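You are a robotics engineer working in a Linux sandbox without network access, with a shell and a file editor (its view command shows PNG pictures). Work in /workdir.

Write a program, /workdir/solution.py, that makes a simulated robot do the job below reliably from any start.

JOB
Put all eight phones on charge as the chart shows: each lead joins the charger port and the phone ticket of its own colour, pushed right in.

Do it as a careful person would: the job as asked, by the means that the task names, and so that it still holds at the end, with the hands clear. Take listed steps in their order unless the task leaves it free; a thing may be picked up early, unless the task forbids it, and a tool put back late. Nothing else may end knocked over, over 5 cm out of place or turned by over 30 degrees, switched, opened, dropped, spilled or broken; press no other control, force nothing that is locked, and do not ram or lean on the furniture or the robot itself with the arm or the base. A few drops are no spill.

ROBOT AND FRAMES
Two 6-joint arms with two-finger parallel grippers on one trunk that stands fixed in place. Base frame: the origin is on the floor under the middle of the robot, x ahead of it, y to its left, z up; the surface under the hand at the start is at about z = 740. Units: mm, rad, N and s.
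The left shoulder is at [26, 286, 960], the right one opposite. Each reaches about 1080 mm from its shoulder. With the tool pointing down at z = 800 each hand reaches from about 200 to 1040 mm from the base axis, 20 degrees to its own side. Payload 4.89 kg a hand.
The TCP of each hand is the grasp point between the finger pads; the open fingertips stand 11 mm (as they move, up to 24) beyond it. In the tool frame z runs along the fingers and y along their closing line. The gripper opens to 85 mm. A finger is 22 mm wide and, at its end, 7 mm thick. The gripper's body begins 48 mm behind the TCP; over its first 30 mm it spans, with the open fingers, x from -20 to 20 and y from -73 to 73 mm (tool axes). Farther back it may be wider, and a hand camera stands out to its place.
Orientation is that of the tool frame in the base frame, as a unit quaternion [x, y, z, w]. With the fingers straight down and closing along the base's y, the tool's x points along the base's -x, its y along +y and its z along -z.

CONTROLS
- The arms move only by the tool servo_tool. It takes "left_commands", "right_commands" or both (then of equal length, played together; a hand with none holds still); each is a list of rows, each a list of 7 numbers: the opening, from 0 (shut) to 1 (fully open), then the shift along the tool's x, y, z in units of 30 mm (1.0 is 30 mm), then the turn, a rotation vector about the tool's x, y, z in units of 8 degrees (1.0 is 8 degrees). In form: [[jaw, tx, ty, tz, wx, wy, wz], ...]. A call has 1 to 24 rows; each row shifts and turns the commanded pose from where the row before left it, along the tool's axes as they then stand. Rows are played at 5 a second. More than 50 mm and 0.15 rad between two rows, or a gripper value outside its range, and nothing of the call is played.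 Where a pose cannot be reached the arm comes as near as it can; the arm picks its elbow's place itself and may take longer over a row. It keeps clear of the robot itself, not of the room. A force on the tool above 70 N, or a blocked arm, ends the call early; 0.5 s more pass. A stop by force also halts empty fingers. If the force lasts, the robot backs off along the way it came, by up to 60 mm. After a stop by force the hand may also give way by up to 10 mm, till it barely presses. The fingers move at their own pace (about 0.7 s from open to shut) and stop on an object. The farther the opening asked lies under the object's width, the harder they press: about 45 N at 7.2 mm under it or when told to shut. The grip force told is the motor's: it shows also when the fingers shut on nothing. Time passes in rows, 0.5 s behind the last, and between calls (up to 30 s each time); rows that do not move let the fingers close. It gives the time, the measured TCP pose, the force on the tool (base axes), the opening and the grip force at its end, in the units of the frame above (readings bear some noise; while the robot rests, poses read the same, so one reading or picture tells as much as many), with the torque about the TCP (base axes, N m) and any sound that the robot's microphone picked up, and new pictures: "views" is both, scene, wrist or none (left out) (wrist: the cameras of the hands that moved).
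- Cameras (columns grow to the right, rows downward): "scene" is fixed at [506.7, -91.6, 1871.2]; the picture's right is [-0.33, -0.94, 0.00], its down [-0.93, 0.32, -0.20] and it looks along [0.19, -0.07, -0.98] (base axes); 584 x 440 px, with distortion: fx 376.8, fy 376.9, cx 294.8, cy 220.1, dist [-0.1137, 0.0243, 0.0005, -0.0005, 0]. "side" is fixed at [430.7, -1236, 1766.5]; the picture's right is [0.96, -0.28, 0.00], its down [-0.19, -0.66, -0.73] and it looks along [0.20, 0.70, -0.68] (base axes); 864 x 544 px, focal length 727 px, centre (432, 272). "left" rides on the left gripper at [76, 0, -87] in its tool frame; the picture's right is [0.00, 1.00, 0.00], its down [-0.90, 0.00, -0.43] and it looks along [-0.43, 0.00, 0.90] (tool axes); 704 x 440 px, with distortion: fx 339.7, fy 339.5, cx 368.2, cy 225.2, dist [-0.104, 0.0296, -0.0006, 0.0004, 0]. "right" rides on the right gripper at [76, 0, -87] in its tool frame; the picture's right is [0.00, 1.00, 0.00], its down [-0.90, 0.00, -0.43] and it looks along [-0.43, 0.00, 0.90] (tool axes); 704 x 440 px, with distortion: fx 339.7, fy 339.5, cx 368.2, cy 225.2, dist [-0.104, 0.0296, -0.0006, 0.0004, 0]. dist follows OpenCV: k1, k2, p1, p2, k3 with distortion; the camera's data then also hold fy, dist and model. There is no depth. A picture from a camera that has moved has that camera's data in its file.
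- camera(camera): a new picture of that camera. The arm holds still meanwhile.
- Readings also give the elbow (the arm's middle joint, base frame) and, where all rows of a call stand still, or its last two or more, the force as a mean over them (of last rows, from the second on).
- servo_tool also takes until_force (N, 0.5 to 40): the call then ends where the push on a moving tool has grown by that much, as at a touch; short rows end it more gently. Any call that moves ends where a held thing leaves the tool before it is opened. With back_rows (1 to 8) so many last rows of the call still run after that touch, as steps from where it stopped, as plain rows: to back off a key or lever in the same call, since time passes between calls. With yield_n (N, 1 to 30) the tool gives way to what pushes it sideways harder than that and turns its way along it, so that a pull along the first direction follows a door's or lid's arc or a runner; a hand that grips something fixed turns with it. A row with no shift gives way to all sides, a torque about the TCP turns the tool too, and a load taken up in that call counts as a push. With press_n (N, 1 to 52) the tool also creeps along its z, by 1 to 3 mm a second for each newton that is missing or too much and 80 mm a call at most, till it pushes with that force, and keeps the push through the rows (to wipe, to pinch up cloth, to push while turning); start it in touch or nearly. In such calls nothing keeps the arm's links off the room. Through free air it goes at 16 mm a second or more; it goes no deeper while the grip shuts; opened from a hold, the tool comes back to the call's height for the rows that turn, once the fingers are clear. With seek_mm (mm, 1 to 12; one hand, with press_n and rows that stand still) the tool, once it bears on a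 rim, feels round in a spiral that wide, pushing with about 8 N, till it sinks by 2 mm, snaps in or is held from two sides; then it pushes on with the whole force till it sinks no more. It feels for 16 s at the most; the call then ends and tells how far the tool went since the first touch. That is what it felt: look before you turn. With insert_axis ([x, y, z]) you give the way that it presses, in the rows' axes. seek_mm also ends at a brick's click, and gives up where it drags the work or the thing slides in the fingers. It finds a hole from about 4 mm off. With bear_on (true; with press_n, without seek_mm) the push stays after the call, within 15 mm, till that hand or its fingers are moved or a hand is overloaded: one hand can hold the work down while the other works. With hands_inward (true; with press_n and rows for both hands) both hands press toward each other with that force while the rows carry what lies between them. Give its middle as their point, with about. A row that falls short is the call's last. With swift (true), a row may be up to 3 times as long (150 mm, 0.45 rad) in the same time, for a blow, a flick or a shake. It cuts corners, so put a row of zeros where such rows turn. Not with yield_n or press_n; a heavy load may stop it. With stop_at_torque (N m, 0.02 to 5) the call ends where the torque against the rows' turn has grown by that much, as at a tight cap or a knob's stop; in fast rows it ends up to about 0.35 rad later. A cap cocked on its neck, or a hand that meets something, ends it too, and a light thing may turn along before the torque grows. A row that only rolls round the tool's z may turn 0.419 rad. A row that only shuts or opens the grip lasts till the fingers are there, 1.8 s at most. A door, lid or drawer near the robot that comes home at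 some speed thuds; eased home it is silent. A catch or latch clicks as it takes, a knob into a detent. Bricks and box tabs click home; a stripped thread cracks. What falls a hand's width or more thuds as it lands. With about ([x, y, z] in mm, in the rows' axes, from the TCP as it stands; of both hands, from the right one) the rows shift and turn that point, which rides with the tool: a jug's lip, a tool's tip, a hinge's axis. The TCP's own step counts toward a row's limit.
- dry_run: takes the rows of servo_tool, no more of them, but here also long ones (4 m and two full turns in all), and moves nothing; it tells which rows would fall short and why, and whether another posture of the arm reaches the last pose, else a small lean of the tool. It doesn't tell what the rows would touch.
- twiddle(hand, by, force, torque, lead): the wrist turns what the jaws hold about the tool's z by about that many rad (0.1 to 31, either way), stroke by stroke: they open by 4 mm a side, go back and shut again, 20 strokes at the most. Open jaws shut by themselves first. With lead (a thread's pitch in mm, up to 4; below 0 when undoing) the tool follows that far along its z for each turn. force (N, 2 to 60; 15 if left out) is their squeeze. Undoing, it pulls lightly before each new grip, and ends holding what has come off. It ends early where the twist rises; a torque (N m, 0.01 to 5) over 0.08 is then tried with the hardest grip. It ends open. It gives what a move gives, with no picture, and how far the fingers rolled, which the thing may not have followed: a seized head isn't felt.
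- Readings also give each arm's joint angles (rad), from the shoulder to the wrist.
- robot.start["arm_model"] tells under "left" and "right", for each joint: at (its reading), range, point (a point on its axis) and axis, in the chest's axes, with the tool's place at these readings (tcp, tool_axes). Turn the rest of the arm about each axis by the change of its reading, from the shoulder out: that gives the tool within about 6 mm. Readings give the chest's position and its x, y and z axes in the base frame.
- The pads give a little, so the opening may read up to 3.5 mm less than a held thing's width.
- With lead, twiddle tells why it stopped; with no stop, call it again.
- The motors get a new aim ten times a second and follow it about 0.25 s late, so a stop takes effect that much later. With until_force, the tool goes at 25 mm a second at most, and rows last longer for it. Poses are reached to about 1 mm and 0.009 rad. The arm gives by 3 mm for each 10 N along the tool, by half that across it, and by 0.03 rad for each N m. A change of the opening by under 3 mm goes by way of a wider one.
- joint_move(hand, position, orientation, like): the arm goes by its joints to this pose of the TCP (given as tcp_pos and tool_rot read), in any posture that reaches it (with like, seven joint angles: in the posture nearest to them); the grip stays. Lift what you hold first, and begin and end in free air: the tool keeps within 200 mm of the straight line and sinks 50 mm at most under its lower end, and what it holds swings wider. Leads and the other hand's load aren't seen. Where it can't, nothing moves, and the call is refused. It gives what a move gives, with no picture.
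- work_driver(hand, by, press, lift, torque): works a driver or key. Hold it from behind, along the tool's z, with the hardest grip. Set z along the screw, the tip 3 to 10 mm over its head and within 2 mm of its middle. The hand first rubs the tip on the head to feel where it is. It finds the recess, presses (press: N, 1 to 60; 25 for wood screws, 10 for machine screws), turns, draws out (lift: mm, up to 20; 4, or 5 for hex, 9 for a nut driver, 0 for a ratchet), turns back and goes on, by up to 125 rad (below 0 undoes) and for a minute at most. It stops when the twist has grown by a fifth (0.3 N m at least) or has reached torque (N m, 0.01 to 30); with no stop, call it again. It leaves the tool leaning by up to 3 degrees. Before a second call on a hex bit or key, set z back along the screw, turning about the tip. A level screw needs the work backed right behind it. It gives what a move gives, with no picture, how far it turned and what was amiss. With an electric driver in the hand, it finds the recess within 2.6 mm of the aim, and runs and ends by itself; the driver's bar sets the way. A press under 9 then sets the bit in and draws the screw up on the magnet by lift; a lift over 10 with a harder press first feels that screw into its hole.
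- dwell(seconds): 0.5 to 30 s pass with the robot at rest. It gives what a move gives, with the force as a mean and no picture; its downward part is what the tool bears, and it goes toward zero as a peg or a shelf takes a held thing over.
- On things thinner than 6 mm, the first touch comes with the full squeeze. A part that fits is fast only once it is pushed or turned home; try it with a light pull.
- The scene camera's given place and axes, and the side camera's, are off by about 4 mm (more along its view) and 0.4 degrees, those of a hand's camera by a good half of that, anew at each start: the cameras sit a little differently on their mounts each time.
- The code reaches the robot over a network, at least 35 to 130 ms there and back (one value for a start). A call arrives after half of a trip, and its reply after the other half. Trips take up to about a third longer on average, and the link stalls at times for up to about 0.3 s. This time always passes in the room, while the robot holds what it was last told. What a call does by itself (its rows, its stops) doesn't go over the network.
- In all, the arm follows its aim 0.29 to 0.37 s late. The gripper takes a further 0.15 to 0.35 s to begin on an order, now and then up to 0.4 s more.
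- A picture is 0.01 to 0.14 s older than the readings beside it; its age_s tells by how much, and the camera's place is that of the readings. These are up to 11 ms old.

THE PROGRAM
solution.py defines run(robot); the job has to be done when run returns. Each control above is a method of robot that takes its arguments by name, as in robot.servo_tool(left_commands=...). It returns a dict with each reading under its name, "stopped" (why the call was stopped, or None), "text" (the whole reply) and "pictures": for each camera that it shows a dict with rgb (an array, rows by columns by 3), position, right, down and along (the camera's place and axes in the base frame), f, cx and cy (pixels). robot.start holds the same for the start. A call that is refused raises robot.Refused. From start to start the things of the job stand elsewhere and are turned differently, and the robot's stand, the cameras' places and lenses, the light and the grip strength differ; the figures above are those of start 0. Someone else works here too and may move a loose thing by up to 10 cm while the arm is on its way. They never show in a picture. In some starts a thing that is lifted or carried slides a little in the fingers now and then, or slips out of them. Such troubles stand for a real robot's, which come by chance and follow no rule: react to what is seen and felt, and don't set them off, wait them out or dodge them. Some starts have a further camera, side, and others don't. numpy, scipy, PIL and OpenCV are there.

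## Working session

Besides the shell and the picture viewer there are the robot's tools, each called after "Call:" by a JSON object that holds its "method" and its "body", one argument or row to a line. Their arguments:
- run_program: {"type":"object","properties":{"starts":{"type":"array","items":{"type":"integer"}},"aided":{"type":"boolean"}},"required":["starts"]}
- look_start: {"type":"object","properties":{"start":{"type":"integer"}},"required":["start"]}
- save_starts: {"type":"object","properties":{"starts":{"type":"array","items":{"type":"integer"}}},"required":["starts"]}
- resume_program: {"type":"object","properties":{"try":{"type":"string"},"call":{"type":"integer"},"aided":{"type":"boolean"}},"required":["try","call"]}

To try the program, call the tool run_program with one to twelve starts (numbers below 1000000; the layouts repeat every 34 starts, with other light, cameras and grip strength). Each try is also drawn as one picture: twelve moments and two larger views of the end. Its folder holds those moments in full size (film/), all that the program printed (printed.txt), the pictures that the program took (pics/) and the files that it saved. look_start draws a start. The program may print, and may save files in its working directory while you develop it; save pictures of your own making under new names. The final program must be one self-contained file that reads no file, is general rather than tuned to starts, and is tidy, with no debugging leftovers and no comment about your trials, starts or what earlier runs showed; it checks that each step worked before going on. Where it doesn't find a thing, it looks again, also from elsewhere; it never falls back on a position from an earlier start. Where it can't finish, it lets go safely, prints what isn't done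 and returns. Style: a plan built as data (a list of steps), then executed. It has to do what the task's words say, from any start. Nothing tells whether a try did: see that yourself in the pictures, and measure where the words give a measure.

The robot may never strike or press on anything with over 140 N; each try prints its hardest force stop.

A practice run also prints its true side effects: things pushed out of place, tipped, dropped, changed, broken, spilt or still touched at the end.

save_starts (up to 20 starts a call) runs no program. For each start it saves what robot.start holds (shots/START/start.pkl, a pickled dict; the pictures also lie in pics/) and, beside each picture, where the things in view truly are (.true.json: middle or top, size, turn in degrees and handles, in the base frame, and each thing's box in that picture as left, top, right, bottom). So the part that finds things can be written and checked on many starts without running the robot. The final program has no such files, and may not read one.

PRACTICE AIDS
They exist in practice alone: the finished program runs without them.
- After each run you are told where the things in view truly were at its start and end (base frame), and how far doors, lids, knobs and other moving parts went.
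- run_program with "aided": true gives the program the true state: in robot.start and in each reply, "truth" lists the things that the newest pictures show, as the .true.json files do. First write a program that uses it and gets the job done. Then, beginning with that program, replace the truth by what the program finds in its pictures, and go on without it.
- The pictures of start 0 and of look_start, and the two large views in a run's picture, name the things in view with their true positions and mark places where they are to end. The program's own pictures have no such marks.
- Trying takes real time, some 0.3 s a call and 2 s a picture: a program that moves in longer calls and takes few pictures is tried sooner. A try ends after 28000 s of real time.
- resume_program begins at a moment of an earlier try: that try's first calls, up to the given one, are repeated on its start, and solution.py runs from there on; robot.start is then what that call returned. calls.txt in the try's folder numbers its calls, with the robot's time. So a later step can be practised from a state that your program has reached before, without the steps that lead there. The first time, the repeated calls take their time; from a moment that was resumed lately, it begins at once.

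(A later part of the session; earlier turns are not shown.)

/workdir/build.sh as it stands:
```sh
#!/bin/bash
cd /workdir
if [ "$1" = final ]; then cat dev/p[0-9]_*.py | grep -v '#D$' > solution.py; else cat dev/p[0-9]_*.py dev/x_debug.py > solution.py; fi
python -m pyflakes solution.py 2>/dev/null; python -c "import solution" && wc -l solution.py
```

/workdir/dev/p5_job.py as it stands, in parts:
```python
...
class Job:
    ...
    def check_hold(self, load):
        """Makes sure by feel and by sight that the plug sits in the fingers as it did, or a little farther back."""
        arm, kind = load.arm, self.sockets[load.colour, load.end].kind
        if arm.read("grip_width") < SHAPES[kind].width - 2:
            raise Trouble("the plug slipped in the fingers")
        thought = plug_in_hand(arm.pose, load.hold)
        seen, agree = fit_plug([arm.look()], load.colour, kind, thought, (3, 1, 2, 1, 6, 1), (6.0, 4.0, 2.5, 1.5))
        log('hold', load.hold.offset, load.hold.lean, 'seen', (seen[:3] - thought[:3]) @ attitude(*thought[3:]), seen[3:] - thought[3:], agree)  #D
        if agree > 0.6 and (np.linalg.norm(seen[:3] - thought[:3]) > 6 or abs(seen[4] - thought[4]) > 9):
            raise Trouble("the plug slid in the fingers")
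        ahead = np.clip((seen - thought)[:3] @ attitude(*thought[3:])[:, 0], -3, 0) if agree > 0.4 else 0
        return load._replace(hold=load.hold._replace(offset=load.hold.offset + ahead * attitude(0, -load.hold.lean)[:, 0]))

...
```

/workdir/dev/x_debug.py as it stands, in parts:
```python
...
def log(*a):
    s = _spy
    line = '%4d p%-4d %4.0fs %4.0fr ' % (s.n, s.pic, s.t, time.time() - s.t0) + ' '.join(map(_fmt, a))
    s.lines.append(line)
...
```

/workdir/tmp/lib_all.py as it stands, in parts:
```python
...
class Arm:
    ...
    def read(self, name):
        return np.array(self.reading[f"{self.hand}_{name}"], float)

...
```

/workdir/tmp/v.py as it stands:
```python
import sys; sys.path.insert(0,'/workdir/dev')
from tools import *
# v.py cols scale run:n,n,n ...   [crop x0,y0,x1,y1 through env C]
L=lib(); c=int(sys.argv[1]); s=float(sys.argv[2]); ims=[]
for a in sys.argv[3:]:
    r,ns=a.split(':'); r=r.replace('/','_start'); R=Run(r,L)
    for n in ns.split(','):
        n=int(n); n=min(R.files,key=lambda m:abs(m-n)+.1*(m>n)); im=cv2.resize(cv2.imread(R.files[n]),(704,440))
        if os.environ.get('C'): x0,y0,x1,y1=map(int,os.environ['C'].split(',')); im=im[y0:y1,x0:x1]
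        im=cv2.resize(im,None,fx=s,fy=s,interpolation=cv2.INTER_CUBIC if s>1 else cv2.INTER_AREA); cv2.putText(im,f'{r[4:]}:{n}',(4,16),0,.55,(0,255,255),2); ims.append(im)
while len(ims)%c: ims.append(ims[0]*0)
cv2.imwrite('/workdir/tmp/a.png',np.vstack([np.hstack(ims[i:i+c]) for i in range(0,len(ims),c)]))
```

View /workdir/tmp/a.png

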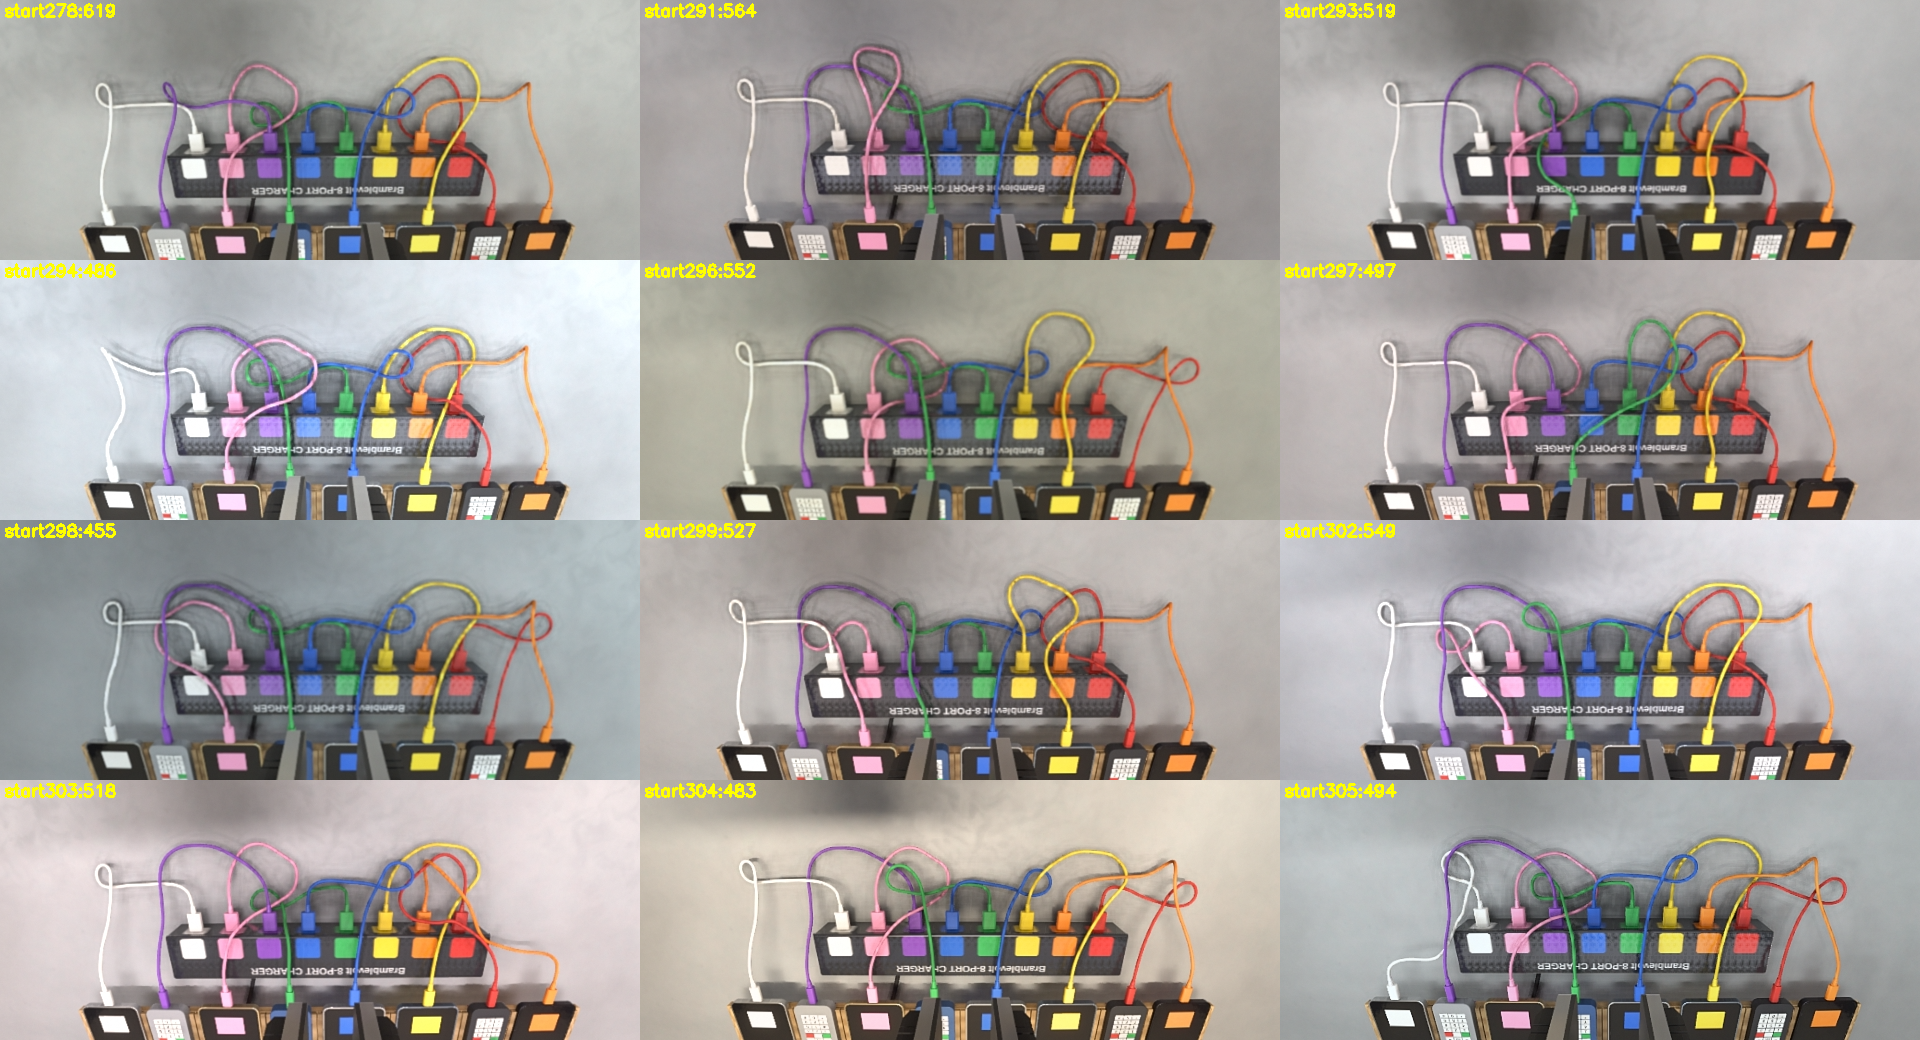

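```bash
cd /workdir && grep ' hold ' runs/031_start296/log.txt | cut -c1-110; python - <<'E'
import re,glob,numpy as np
R=[]
for f in sorted(glob.glob('runs/02[4-9]*/log.txt')+glob.glob('runs/03*/log.txt')):
    step=''
    L=open(f).read().splitlines()
    for i,l in enumerate(L):
        if '==' in l: step=l.split('==')[1]
        m=re.search(r' p(\d+) .* hold .* seen \[(.*)\] \[(.*)\] (\S+)',l)
        if m:
            p=np.array(m[2].split(),float); a=np.array(m[3].split(),float)
            R.append((np.linalg.norm(p),a[1],float(m[4])))
            if np.linalg.norm(p)>5 or abs(a[1])>6.5: print(f[5:18],m[1],step,p,a,m[4],'|',L[i+1][22:60])
R=np.array(R); print(len(R), np.percentile(R[:,0],[50,90,99]), np.percentile(R[:,1],[1,10,50,90,99]))
E
C=250,170,490,400 python tmp/v.py 4 2 031/296:386,469,503,420
```

```text
 108 p108   209s  321r hold [17.2 -0.0 -20.7] -0.07 seen [-0.2 -0.9 -0.7] [-0.3 -1.4 -0.0] 0.68
 129 p129   244s  372r hold [17.7 0.0 -20.8] -0.09 seen [0.9 -0.5 -0.2] [0.3 -1.8 -0.0] 0.74
 151 p151   279s  424r hold [17.2 0.0 -19.3] -0.20 seen [1.9 -0.5 -2.2] [0.3 -0.9 -0.0] 0.70
 172 p172   315s  482r hold [17.9 -0.0 -19.5] 0.44 seen [-0.2 0.1 0.7] [0.9 -1.4 -0.1] 0.65
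 196 p196   356s  545r hold [18.5 -0.0 -20.9] -0.24 seen [2.1 -0.6 -1.8] [0.1 -0.8 -0.1] 0.79
 218 p218   392s  608r hold [18.5 0.0 -22.0] -0.05 seen [-0.6 -0.4 -0.3] [-0.1 -2.3 0.0] 0.71
 241 p241   429s  668r hold [18.0 0.0 -21.5] -0.25 seen [1.7 -0.7 -1.3] [0.4 1.3 -0.1] 0.76
 265 p265   468s  748r hold [17.2 -0.0 -20.3] 0.00 seen [-0.3 -0.4 -0.8] [0.4 -0.8 -0.0] 0.57
 290 p290   510s  810r hold [17.0 -0.0 -20.9] -0.09 seen [1.5 -0.7 -0.8] [0.0 -1.3 -0.1] 0.86
 312 p312   545s  857r hold [16.7 -0.0 -20.4] 0.17 seen [0.7 -0.5 -0.6] [0.4 -0.3 -0.0] 0.72
 334 p334   580s  916r hold [18.4 -0.0 -21.4] -0.14 seen [1.2 -0.6 -1.3] [0.3 -5.9 -0.1] 0.88
 363 p363   626s  988r hold [17.1 0.0 -20.2] 0.00 seen [0.4 -0.5 -0.7] [-0.1 -0.5 0.0] 0.80
 386 p386   667s 1050r hold [18.5 0.0 -20.5] -0.00 seen [0.0 -0.5 -1.3] [-0.2 -9.8 -0.0] 0.77
 423 p423   738s 1165r hold [17.1 0.0 -20.5] -0.05 seen [0.0 -0.4 -0.1] [0.1 2.7 0.1] 0.41
 446 p446   775s 1240r hold [17.9 0.0 -21.5] 0.16 seen [0.1 -0.5 0.1] [0.1 0.2 0.0] 0.27
 469 p469   812s 1305r hold [18.4 0.0 -20.0] -0.08 seen [0.3 -0.6 -0.9] [0.4 -9.4 -0.2] 0.68
 507 p507   884s 1405r hold [17.4 0.0 -20.2] 7.99 seen [-0.4 -0.4 -0.2] [0.3 -5.9 -0.3] 0.73
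 528 p528   918s 1471r hold [18.0 0.0 -21.5] -0.20 seen [0.9 -0.7 -0.2] [-0.0 -3.1 -0.0] 0.66
024_start146/ 333  plug_in white charger [-1.5 -0.4  2. ] [ 0.3  9.1 -0. ] 0.57 |  FAILED the right hand didn't arrive
024_start149/ 506  plug_in yellow charger [ 0.5 -0.1 -1.9] [-0.1 -7.7  0.1] 0.70 |  FAILED the right hand didn't arrive
024_start152/ 437  plug_in white charger [ 0.4 -0.4  2.2] [-0.1  7.8  0. ] 0.41 |  FAILED the right hand didn't arrive
024_start159/ 415  plug_in pink charger [-0.3  0.6 -1.1] [-0.3 -9.  -0.1] 0.67 |  FAILED the plug slid in the fingers
024_start159/ 726  plug_in red charger [ 1.6  0.4 -2.6] [-0.3 -6.6  0. ] 0.94 |  FAILED the right hand didn't arrive
024_start164/ 351  plug_in orange charger [ 0.4 -0.1 -0.6] [-0.4 -6.6 -0. ] 0.70 |  FAILED the right hand didn't arrive
026_start183/ 429  plug_in yellow charger [ 0.8 -0.5 -0.1] [ 0.5 -6.7  0.1] 0.72 |  ready (0, 0) [-0.0 0.2 -0.2 0.3]
026_start184/ 335  plug_in purple charger [ 1.7 -0.2 -2.2] [-0.4 -9.  -0. ] 0.80 |  ready (0, 0) [0.3 -0.1 -0.2 0.1]
026_start186/ 1021  plug_in yellow charger [ 1.2  0.2 -2. ] [ 0.  -7.4 -0.2] 0.76 |  ready (0, 0) [-0.0 0.2 0.6 -0.3]
026_start193/ 412  plug_in orange charger [ 1.2  0.8 -2.1] [-0.3 -7.1 -0. ] 0.83 |  ready (0, 0) [-0.0 0.0 0.2 0.0]
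027_start209/ 236  plug_in green charger [ 0.   0.1 -0.7] [ 0.1 -8.9  0. ] 0.64 |  ready (0, 0) [0.6 0.1 -0.0 0.0]
029_start238/ 358  plug_in purple charger [ 1.1 -0.5 -1.3] [-0.1 -8.1 -0.1] 0.72 |  ready (0, 0) [0.0 0.5 -0.2 0.0]
029_start238/ 598  plug_in yellow charger [ 1.4 -0.7 -1.8] [ 0.4 -7.3  0.1] 0.73 |  ready (0, 0) [-0.1 -0.4 -0.0 0.2]
029_start240/ 474  plug_in yellow charger [ 0.1  0.2 -0.8] [ 0.6 -7.7  0.1] 0.90 |  ready (0, 0) [1.0 0.5 -0.7 -0.1]
029_start244/ 243  plug_in orange charger [-1.2 -1.4  0.7] [0.1 9.8 0.1] 0.61 |  FAILED the plug slid in the fingers
029_start258/ 408  plug_in yellow charger [-0.2 -0.3 -1.1] [-0.1 -6.9 -0. ] 0.82 |  ready (0, 0) [0.4 -0.6 0.8 0.3]
031_start296/ 386  plug_in yellow charger [ 0.  -0.5 -1.3] [-0.2 -9.8 -0. ] 0.77 |  FAILED the plug slid in the fingers
031_start296/ 469  plug_in yellow charger [ 0.3 -0.6 -0.9] [ 0.4 -9.4 -0.2] 0.68 |  FAILED the plug slid in the fingers
031_start304/ 436  plug_in orange charger [ 0.5  0.6 -1.5] [-0.7 -8.9 -0.1] 0.89 |  ready (0, 0) [1.0 0.9 -0.8 -0.1]
963 [1.33790882 2.60882562 3.7       ] [-7.338 -3.7   -0.3    2.8    5.238]
```

View /workdir/tmp/a.png

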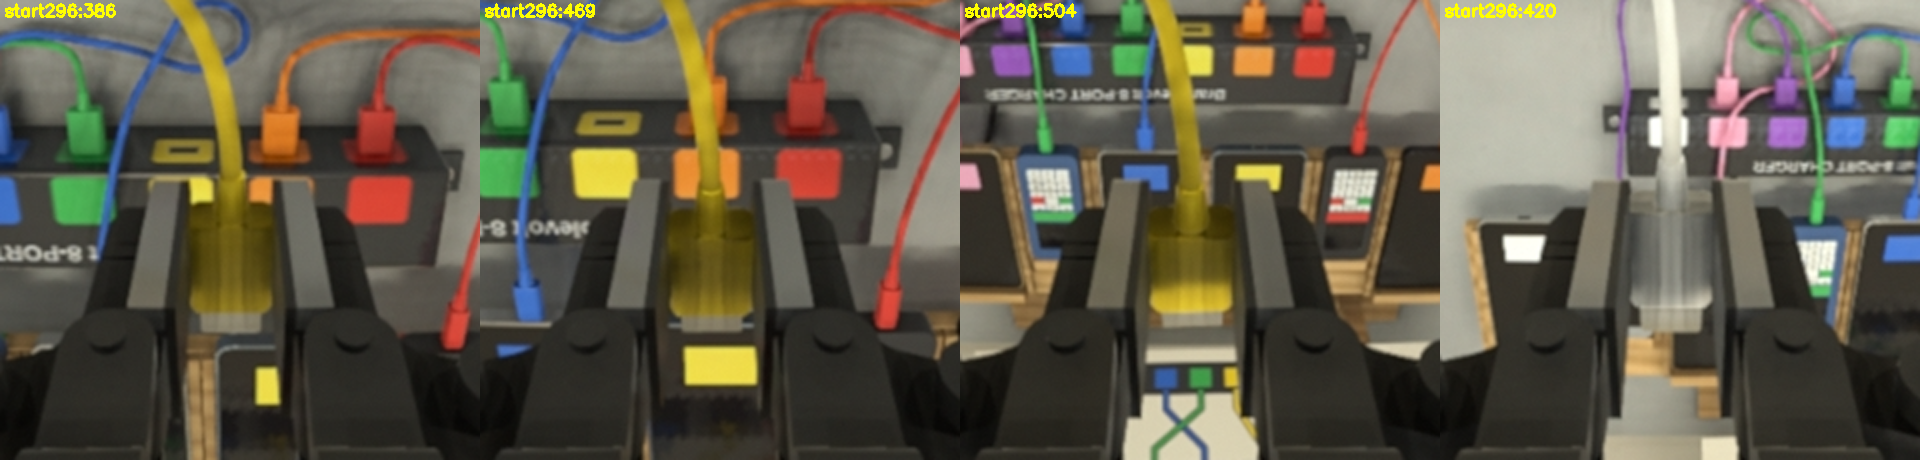

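```bash
cd /workdir && sed -i 's/abs(seen\[4\] - thought\[4\]) > 9)/abs(seen[4] - thought[4]) > 14)/' dev/p5_job.py && ./build.sh final && sed -n 1,372p solution.py
```

```text
1789 solution.py
"""Puts eight phones on charge: each lead goes from the charger port to the phone of its colour.

Units are mm, degrees and N. A hand's pose is (x, y, z, heading, lean, roll): the fingers point
down, the camera rides behind them, and a held plug points along the heading.
"""
from collections import Counter, namedtuple
from functools import cache
from itertools import cycle, product

import cv2
import numpy as np
from scipy.optimize import least_squares
from scipy.spatial.transform import Rotation

HANDS = ("left", "right")
COLOURS = ("red", "orange", "yellow", "green", "blue", "purple", "pink", "white")  # ports, from the left
HUES = {"red": (348, 374), "orange": (14, 43), "yellow": (43, 80), "green": (90, 175),
        "blue": (195, 248), "purple": (248, 294), "pink": (294, 348)}

# The charger and the rack, from the middle of the row of ports; x is the way in.
PORT_PITCH = 45.0
PORT_HEIGHT = 30.0
FRONT_LABEL = (28.0, 22.0)
TOP_LABEL = (28.0, 25.0)
TOP_LABEL_AT = (15.45, 20.1)
CHARGER_BOX = np.array([[0.0, -187.0, -30.0], [55.0, 187.0, 20.0]])
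RACK_BOX = np.array([[79.0, -316.0, 28.0], [250.0, 316.0, 52.0]])
TABLE_FRONT = -283.0
TABLE_SIDE = 640.0
PHONE_FACE = 80.0
SOCKET_HEIGHT = {"flat": 40.3, "round": 43.3}
TICKETS = {"flat": ((93.0, 111.0), 45.0), "round": ((144.0, 152.0), 51.0)}    # x range and z, by the phone's socket
TICKET_WIDTH = 33
SOCKET_SIZE = {"usb": (13.2, 5.7), "flat": (9.6, 3.6), "round": (4.6, 4.6)}

# A plug's body (length, width, thickness, corner radius) and the length of its metal tip.
Shape = namedtuple("Shape", "length width thick corner tip")
SHAPES = {"usb": Shape(22.0, 16.0, 8.0, 2.0, 9.0), "flat": Shape(20.0, 12.0, 6.5, 2.5, 7.0),
          "round": Shape(22.0, 9.0, 9.0, 2.5, 14.0)}
SLEEVE = (10.0, 2.9, 2.1)   # length and radii of the sleeve between body and cable
CABLE_RADIUS = 1.8

FINGER_REACH = 23.7     # fingertips beyond the TCP when nearly shut
FINGER_WIDTH = 22.0
FINGER_THICK = 7.0
FULL_OPENING = 85.0
WIDE_OPENING = 46.0     # no plug can wedge between fingers this far apart
CAMERA_AT = (-75.7, 0.0, 87.4)      # from the TCP, with x along the heading and z up
FINGER_ROW = 255        # the fingers hide nothing above this row of a hand's picture
GRIP_BACK = 17.5        # the fingers' middle behind a plug's front face
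TRAVEL_HEIGHT = 135.0   # of the TCP over the table; the fingers then clear all leads and phones

# A lead that is held by one plug.
FLIGHT_HEIGHT = 400.0   # of that plug, for the other to hang clear of everything
TOUCH_HEIGHT = 290.0    # of that plug, for the other to rest on the table
HANG = (-80.0, 14.0)    # the hanging plug is this far ahead, and this far to the side that the lead bends to
CURL = 45.0             # a landed plug turns this far to that side
STRETCH = 243.0         # with its plugs this far apart a lead lies still and flat
SPRING = 30.0           # the plug that was held then turns this far to the side that the lead bends to
LAID = np.array([[40, 10], [0, 0], [-30, -20], [-70, -75], [-115, -130], [-160, -80], [-200, -15], [-230, 15]])  # its course
LOOP_ROOM = (160.0, 85.0)   # a finished lead's loop needs this much before the charger and beside its sockets
UP = np.array([0.0, 0.0, 1.0])


class Trouble(Exception):
    """A step didn't work this time."""


class Stuck(Trouble):
    """A plug can't be taken where it lies."""


# ---------------------------------------------------------------- geometry

def attitude(heading, lean=0.0, roll=0.0):
    """Axes of a thing that points along the heading with its nose raised by lean."""
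    return Rotation.from_euler("ZYX", [heading, -lean, roll], degrees=True).as_matrix()


def tool_axes(pose):
    return attitude(*pose[3:6]) * [-1.0, 1.0, -1.0]


def angles_of(axes):
    heading, dip, roll = Rotation.from_matrix(axes).as_euler("ZYX", degrees=True)
    return np.array([heading, -dip, roll])


def wrap(angle):
    return (angle + 180.0) % 360.0 - 180.0


def unit(vectors):
    return vectors / np.maximum(np.linalg.norm(vectors, axis=-1, keepdims=True), 1e-9)


def sample(image, pixels):
    """The image's values at an array of (column, row) places; zero outside it."""
    flat = pixels.reshape(-1, pixels.shape[-2], 2).astype(np.float32)
    values = cv2.remap(image, flat[..., 0], flat[..., 1], cv2.INTER_LINEAR)
    return values.reshape(pixels.shape[:-1] + image.shape[2:])


def ramp(values, low, high):
    return np.clip((values - low) / (high - low), 0.0, 1.0)


def disc(diameter):
    return cv2.getStructuringElement(cv2.MORPH_ELLIPSE, (diameter, diameter))


# ---------------------------------------------------------------- pictures

class View:
    """A picture with the camera that took it, and the site if that has been measured."""

    def __init__(self, picture, mount=None, site=None):
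        self.rgb = np.asarray(picture["rgb"], np.float32)
        self.size = np.array(self.rgb.shape[1::-1])
        self.focal = np.array([picture["f"], picture.get("fy", picture["f"])])
        self.centre = np.array([picture["cx"], picture["cy"]])
        self.dist = np.array(picture.get("dist", np.zeros(5)), float)
        self.told_place = np.array(picture["position"], float)
        told = np.array([picture["right"], picture["down"], picture["along"]], float).T
        self.told_axes = Rotation.from_matrix(told).as_matrix()
        self.remount(np.zeros(6) if mount is None else mount)
        self.maps = {}
        self.on_table = self.table_mask(site) if site else np.ones(self.rgb.shape[:2], np.float32)
        self.plug_span = int(np.clip(26 * self.focal[0] / (self.place[2] - site.table), 15, 45)) if site else 45
        self.grey = self.table_colour()

    def remount(self, mount):
        """Corrects the told pose by a shift (mm) and a turn (0.01 rad) in the camera's axes."""
        self.place = self.told_place + self.told_axes @ mount[:3]
        self.axes = self.told_axes @ Rotation.from_rotvec(mount[3:] / 100).as_matrix()
        return self

    def project(self, points):
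        local = (np.asarray(points, float) - self.place) @ self.axes
        depth = np.maximum(local[..., 2], 1.0)
        x, y = local[..., 0] / depth, local[..., 1] / depth
        k1, k2, p1, p2, k3 = self.dist
        r = np.minimum(x * x + y * y, 4.0)
        scale = 1 + r * (k1 + r * (k2 + r * k3))
        bent = np.stack([x * scale + 2 * p1 * x * y + p2 * (r + 2 * x * x),
                         y * scale + p1 * (r + 2 * y * y) + 2 * p2 * x * y], -1)
        return bent * self.focal + self.centre

    def inside(self, pixels, margin=3):
        return ((pixels > margin) & (pixels < self.size - 1 - margin)).all(-1)

    def table_mask(self, site):
        """1 for the pixels that look toward the table, and 0 for those that look past its front or its sides."""
        columns, rows = np.meshgrid(*(np.arange(1.5, count, 4) for count in self.size))
        lens = np.r_[np.c_[np.diag(self.focal), self.centre], [UP]]
        rays = cv2.undistortPoints(np.dstack([columns, rows]).reshape(-1, 1, 2), lens, self.dist)[:, 0]
        rays = np.c_[rays, np.ones(len(rays))] @ self.axes.T
        x, y, _ = site.to_local(self.place + rays * (site.table - self.place[2]) / np.minimum(rays[:, 2:], -1e-3)).T
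        inside = ramp(np.minimum(x - TABLE_FRONT, TABLE_SIDE - np.abs(y)), -4, 4)
        return cv2.resize(inside.reshape(rows.shape).astype(np.float32), self.rgb.shape[1::-1])

    def table_colour(self):
        """The colour of the grey table, which fills most of the brighter part of a picture."""
        part = np.s_[:int(0.62 * self.size[1]):4, ::4]
        pixels = self.rgb[part].reshape(-1, 3)
        top = pixels.max(1)
        plain = pixels[(top - pixels.min(1) < 0.22 * top) & (self.on_table[part].ravel() > 0.99)]
        if len(plain) < 100:
            plain = pixels
        level = plain.sum(1)
        return np.median(plain[level >= 0.7 * np.percentile(level, 85)], 0)

    def tones(self):
        """Hue, chroma, saturation and lightness, with the table as a neutral grey of lightness 1."""
        if "tones" not in self.maps:
            light, grey = (-np.log(1 - values / 262) for values in (cv2.GaussianBlur(self.rgb, (0, 0), 0.6), self.grey))
            even = ((1 - np.exp(-light * grey.mean() / grey)) / (1 - np.exp(-grey.mean()))).astype(np.float32)
            top, bottom = even.max(2), even.min(2)
            hue = cv2.cvtColor(even, cv2.COLOR_RGB2HSV)[..., 0]
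            self.maps["tones"] = hue, top - bottom, (top - bottom) / (top + 0.12), even.mean(2)
        return self.maps["tones"]

    def hue_match(self, colour):
        low, high = HUES[colour]
        return ramp((high - low) / 2 - np.abs(wrap(self.tones()[0] - (low + high) / 2)), -3, 3)

    def whiteness(self):
        """White is a spot, no wider than a plug, that is brighter than the table, or a thin line between its own shadows."""
        _, _, saturation, level = self.tones()
        light = -np.log(1 - np.minimum(level * float(self.grey.mean()) / 262, 0.98))
        filled = cv2.morphologyEx(light, cv2.MORPH_CLOSE, disc(11))
        usual = cv2.medianBlur(np.clip(60 * filled, 1, 255).astype(np.uint8), 71) / 60
        floor = cv2.blur(cv2.morphologyEx(light, cv2.MORPH_OPEN, disc(self.plug_span)), (self.plug_span // 3,) * 2)
        bright = ramp(light / np.maximum(floor, usual), 1.16, 1.38) * ramp(saturation, 0.16, 0.09)
        ridge = cv2.morphologyEx(light, cv2.MORPH_TOPHAT, disc(9)) / (light + 0.05)
        thin = ramp(ridge, 0.09, 0.17) * ramp(light / usual, 0.85, 1.0) * ramp(cv2.dilate(saturation, disc(9)), 0.13, 0.07)
        return np.maximum(bright, thin) * ramp(level, 0.45, 0.65) * self.on_table

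    def likeness(self, colour):
        """How much each pixel looks like that colour, from 0 to 1."""
        if colour not in self.maps:
            full = 0.18 if colour == "pink" else 0.34
            like = self.whiteness() if colour == "white" else self.hue_match(colour) * ramp(self.tones()[2], 0.3 * full, full)
            self.maps[colour] = like.astype(np.float32)
        return self.maps[colour]

    def signal(self, colour):
        """An image that falls steeply at the outline of a thing of that colour."""
        if (colour, "signal") not in self.maps:
            _, chroma, saturation, level = self.tones()
            if colour == "white":
                signal = 0.8 * np.sqrt(np.maximum(level - chroma, 0.0)) * ramp(saturation, 0.4, 0.15)
            else:
                gain = 1.5 if colour == "pink" else 1.0
                signal = gain * self.hue_match(colour) * np.maximum(np.sqrt(chroma * saturation) - 0.03, 0.0)
            self.maps[colour, "signal"] = signal.astype(np.float32)
        return self.maps[colour, "signal"]


def level_grid(x_range, y_range, z, step):
    """Points of a level rectangle, with x down the rows and y along the columns."""
    x, y = np.meshgrid(np.arange(*x_range, step), np.arange(*y_range, step), indexing="ij")
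    return np.stack([x, y, np.full_like(x, z, dtype=float)], -1)


def image_normals(view, points, outward, along):
    """Pixels of edge points, and the edges' outward normals in the picture."""
    pixels = view.project(points)
    tangent = unit(view.project(points + 0.1 * along) - pixels)
    normals = tangent[:, ::-1] * [-1, 1]
    side = ((view.project(points + 0.1 * outward) - pixels) * normals).sum(1)
    return pixels, normals * np.sign(side)[:, None]


def peak(values, places):
    """Place and height of each row's highest value, between the samples."""
    best = np.clip(values.argmax(1), 1, len(places) - 2)
    before, at, after = (values[np.arange(len(best)), best + shift] for shift in (-1, 0, 1))
    shift = np.clip(0.5 * (before - after) / np.minimum(before - 2 * at + after, -1e-6), -1, 1)
    return places[best] + shift * (places[1] - places[0]), at


def falling_edges(image, pixels, normals, reach):
    """How far along each normal the image falls most steeply, and by how much a pixel."""
    steps = np.arange(-reach - 1, reach + 1.01, 0.25)
    profile = sample(image, pixels[:, None] + steps[:, None] * normals[:, None])
    return peak(profile[:, :-4] - profile[:, 4:], steps[2:-2])


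# ---------------------------------------------------------------- the charger

class Site:
    """The charger's frame."""

    def __init__(self, x, y, z, heading):
        self.origin = np.array([x, y, z], float)
        self.heading = float(heading)
        self.axes = attitude(heading)
        self.table = z - PORT_HEIGHT
        self.boxes = {"charger": CHARGER_BOX, "rack": RACK_BOX}     # and each plug that is in its socket

    def to_base(self, local):
        return np.asarray(local, float) @ self.axes.T + self.origin

    def to_local(self, points):
        return (np.asarray(points, float) - self.origin) @ self.axes

    def local_pose(self, pose):
        return np.r_[self.to_local(pose[:3]), pose[3] - self.heading, 0.0, 0.0]

    def pose(self, x, y, height, heading=0.0, lean=0.0):
        """A hand's pose at a height over the table."""
        return np.r_[self.to_base([x, y, height - PORT_HEIGHT]), self.heading + heading, lean, 0.0]

    def room_round(self, points):
        """The least distance of the points from the charger, the rack and the plugs in them."""
        local = self.to_local(points)
        return min(np.linalg.norm(np.maximum(np.maximum(low - local, local - high), 0), axis=-1).min()
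                   for low, high in self.boxes.values())

    def hides(self, eye, points):
        """Which points those things cover for that eye."""
        start = self.to_local(eye)
        way = self.to_local(points) - start
        way = np.where(np.abs(way) < 1e-6, 1e-6, way)
        hidden = False
        for box in self.boxes.values():
            low, high = (box[0] - start) / way, (box[1] - start) / way
            enter, leave = np.minimum(low, high).max(-1), np.maximum(low, high).min(-1)
            hidden = hidden | (enter < leave) & (enter < 1) & (leave > 0)
        return hidden


def port_y(colour):
    return (3.5 - COLOURS.index(colour)) * PORT_PITCH


def spot_charger(views, table):
    """The rough place of the row of coloured labels on the charger's top, or None."""
    step = 3.0
    grid = level_grid((450, 1100), (-750, 550), table + PORT_HEIGHT + TOP_LABEL_AT[1], step)
    pixels = [view.project(grid) for view in views]
    patches = {}
    for colour in HUES:
        seen = [cv2.blur(sample(view.likeness(colour), at), (7, 7)) for view, at in zip(views, pixels)]
        patches[colour] = 0.7 * np.max(seen, 0) + 0.3 * np.mean(seen, 0)
    best, site = 3.5, None
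    for heading in np.arange(-20, 20.1, 1.0):
        axes = attitude(heading)
        score = 0
        for colour, patch in patches.items():
            dx, dy, _ = axes @ [TOP_LABEL_AT[0], port_y(colour), 0] / step
            score = score + cv2.warpAffine(patch, np.float32([[1, 0, -dy], [0, 1, -dx]]), patch.shape[::-1])
        cell = np.unravel_index(score.argmax(), score.shape)
        if score[cell] > best:
            best, site = score[cell], Site(*grid[cell][:2], table + PORT_HEIGHT, heading)
    return site


def rectangle_edges(width, height, corner, step):
    """Rows of (a, b, outward a, outward b) along the straight parts of a rectangle."""
    rows = []
    for sign in (-1, 1):
        for a in np.linspace(corner - width / 2, width / 2 - corner, int((width - 2 * corner) / step) + 1):
            rows.append((a, sign * height / 2, 0, sign))
        for b in np.linspace(corner - height / 2, height / 2 - corner, int((height - 2 * corner) / step) + 1):
            rows.append((sign * width / 2, b, sign, 0))
    return np.array(rows, float)


def label_edges():
    """Points, outward normals and tangents of the edges of the charger's labels."""
    parts = []
    for size, second, (x, z) in ((FRONT_LABEL, UP, (0, 0)), (TOP_LABEL, np.eye(3)[0], TOP_LABEL_AT)):
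        edges = rectangle_edges(*size, 4.0, 4.0)
        plane = np.array([[0.0, 1.0, 0.0], second])
        for colour in COLOURS:
            parts.append([edges[:, :2] @ plane + [x, port_y(colour), z], edges[:, 2:] @ plane, edges[:, :1:-1] @ plane])
    return [np.vstack(part) for part in zip(*parts)]


def fit_charger(views, site):
    """Fits the charger and the hand cameras' mounts to the labels' edges.

    views maps each hand to its pictures. Gives the site, the mounts and the share of edges that agree.
    """
    points, outward, along = label_edges()
    hands = list(views)
    pairs = [(4 + 6 * index, view, view.rgb.sum(2)) for index, hand in enumerate(hands) for view in views[hand]]
    guess = np.r_[site.origin, site.heading, np.zeros(6 * len(hands))]
    height = site.origin[2]
    for reach in (14, 10, 6, 3, 2, 1.5):
        site = Site(*guess[:4])
        found = []
        for at, view, light in pairs:
            pixels, normals = image_normals(view.remount(guess[at:at + 6]), site.to_base(points),
                                            outward @ site.axes.T, along @ site.axes.T)
            offset, fall = falling_edges(light, pixels, normals, reach)
            good = (fall > 20) & (np.abs(offset) < reach) & view.inside(pixels, reach + 2)
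            found.append((good, (pixels + offset[:, None] * normals)[good], normals[good]))

        def misfit(x):
            placed = Site(*x[:4]).to_base(points)
            gaps = [((view.remount(x[at:at + 6]).project(placed[good]) - target) * normals).sum(1)
                    for (at, view, _), (good, target, normals) in zip(pairs, found)]
            return np.concatenate(gaps + [[3.0 * (x[2] - height)], x[4:] * np.tile([.2, .2, .2, .8, .8, .8], len(hands))])

        guess = least_squares(misfit, guess, loss="cauchy", f_scale=reach / 4, max_nfev=12).x
    agree = np.mean(np.abs(misfit(guess)) < 0.6)
    return Site(*guess[:4]), {hand: guess[4 + 6 * i:10 + 6 * i] for i, hand in enumerate(hands)}, agree
```

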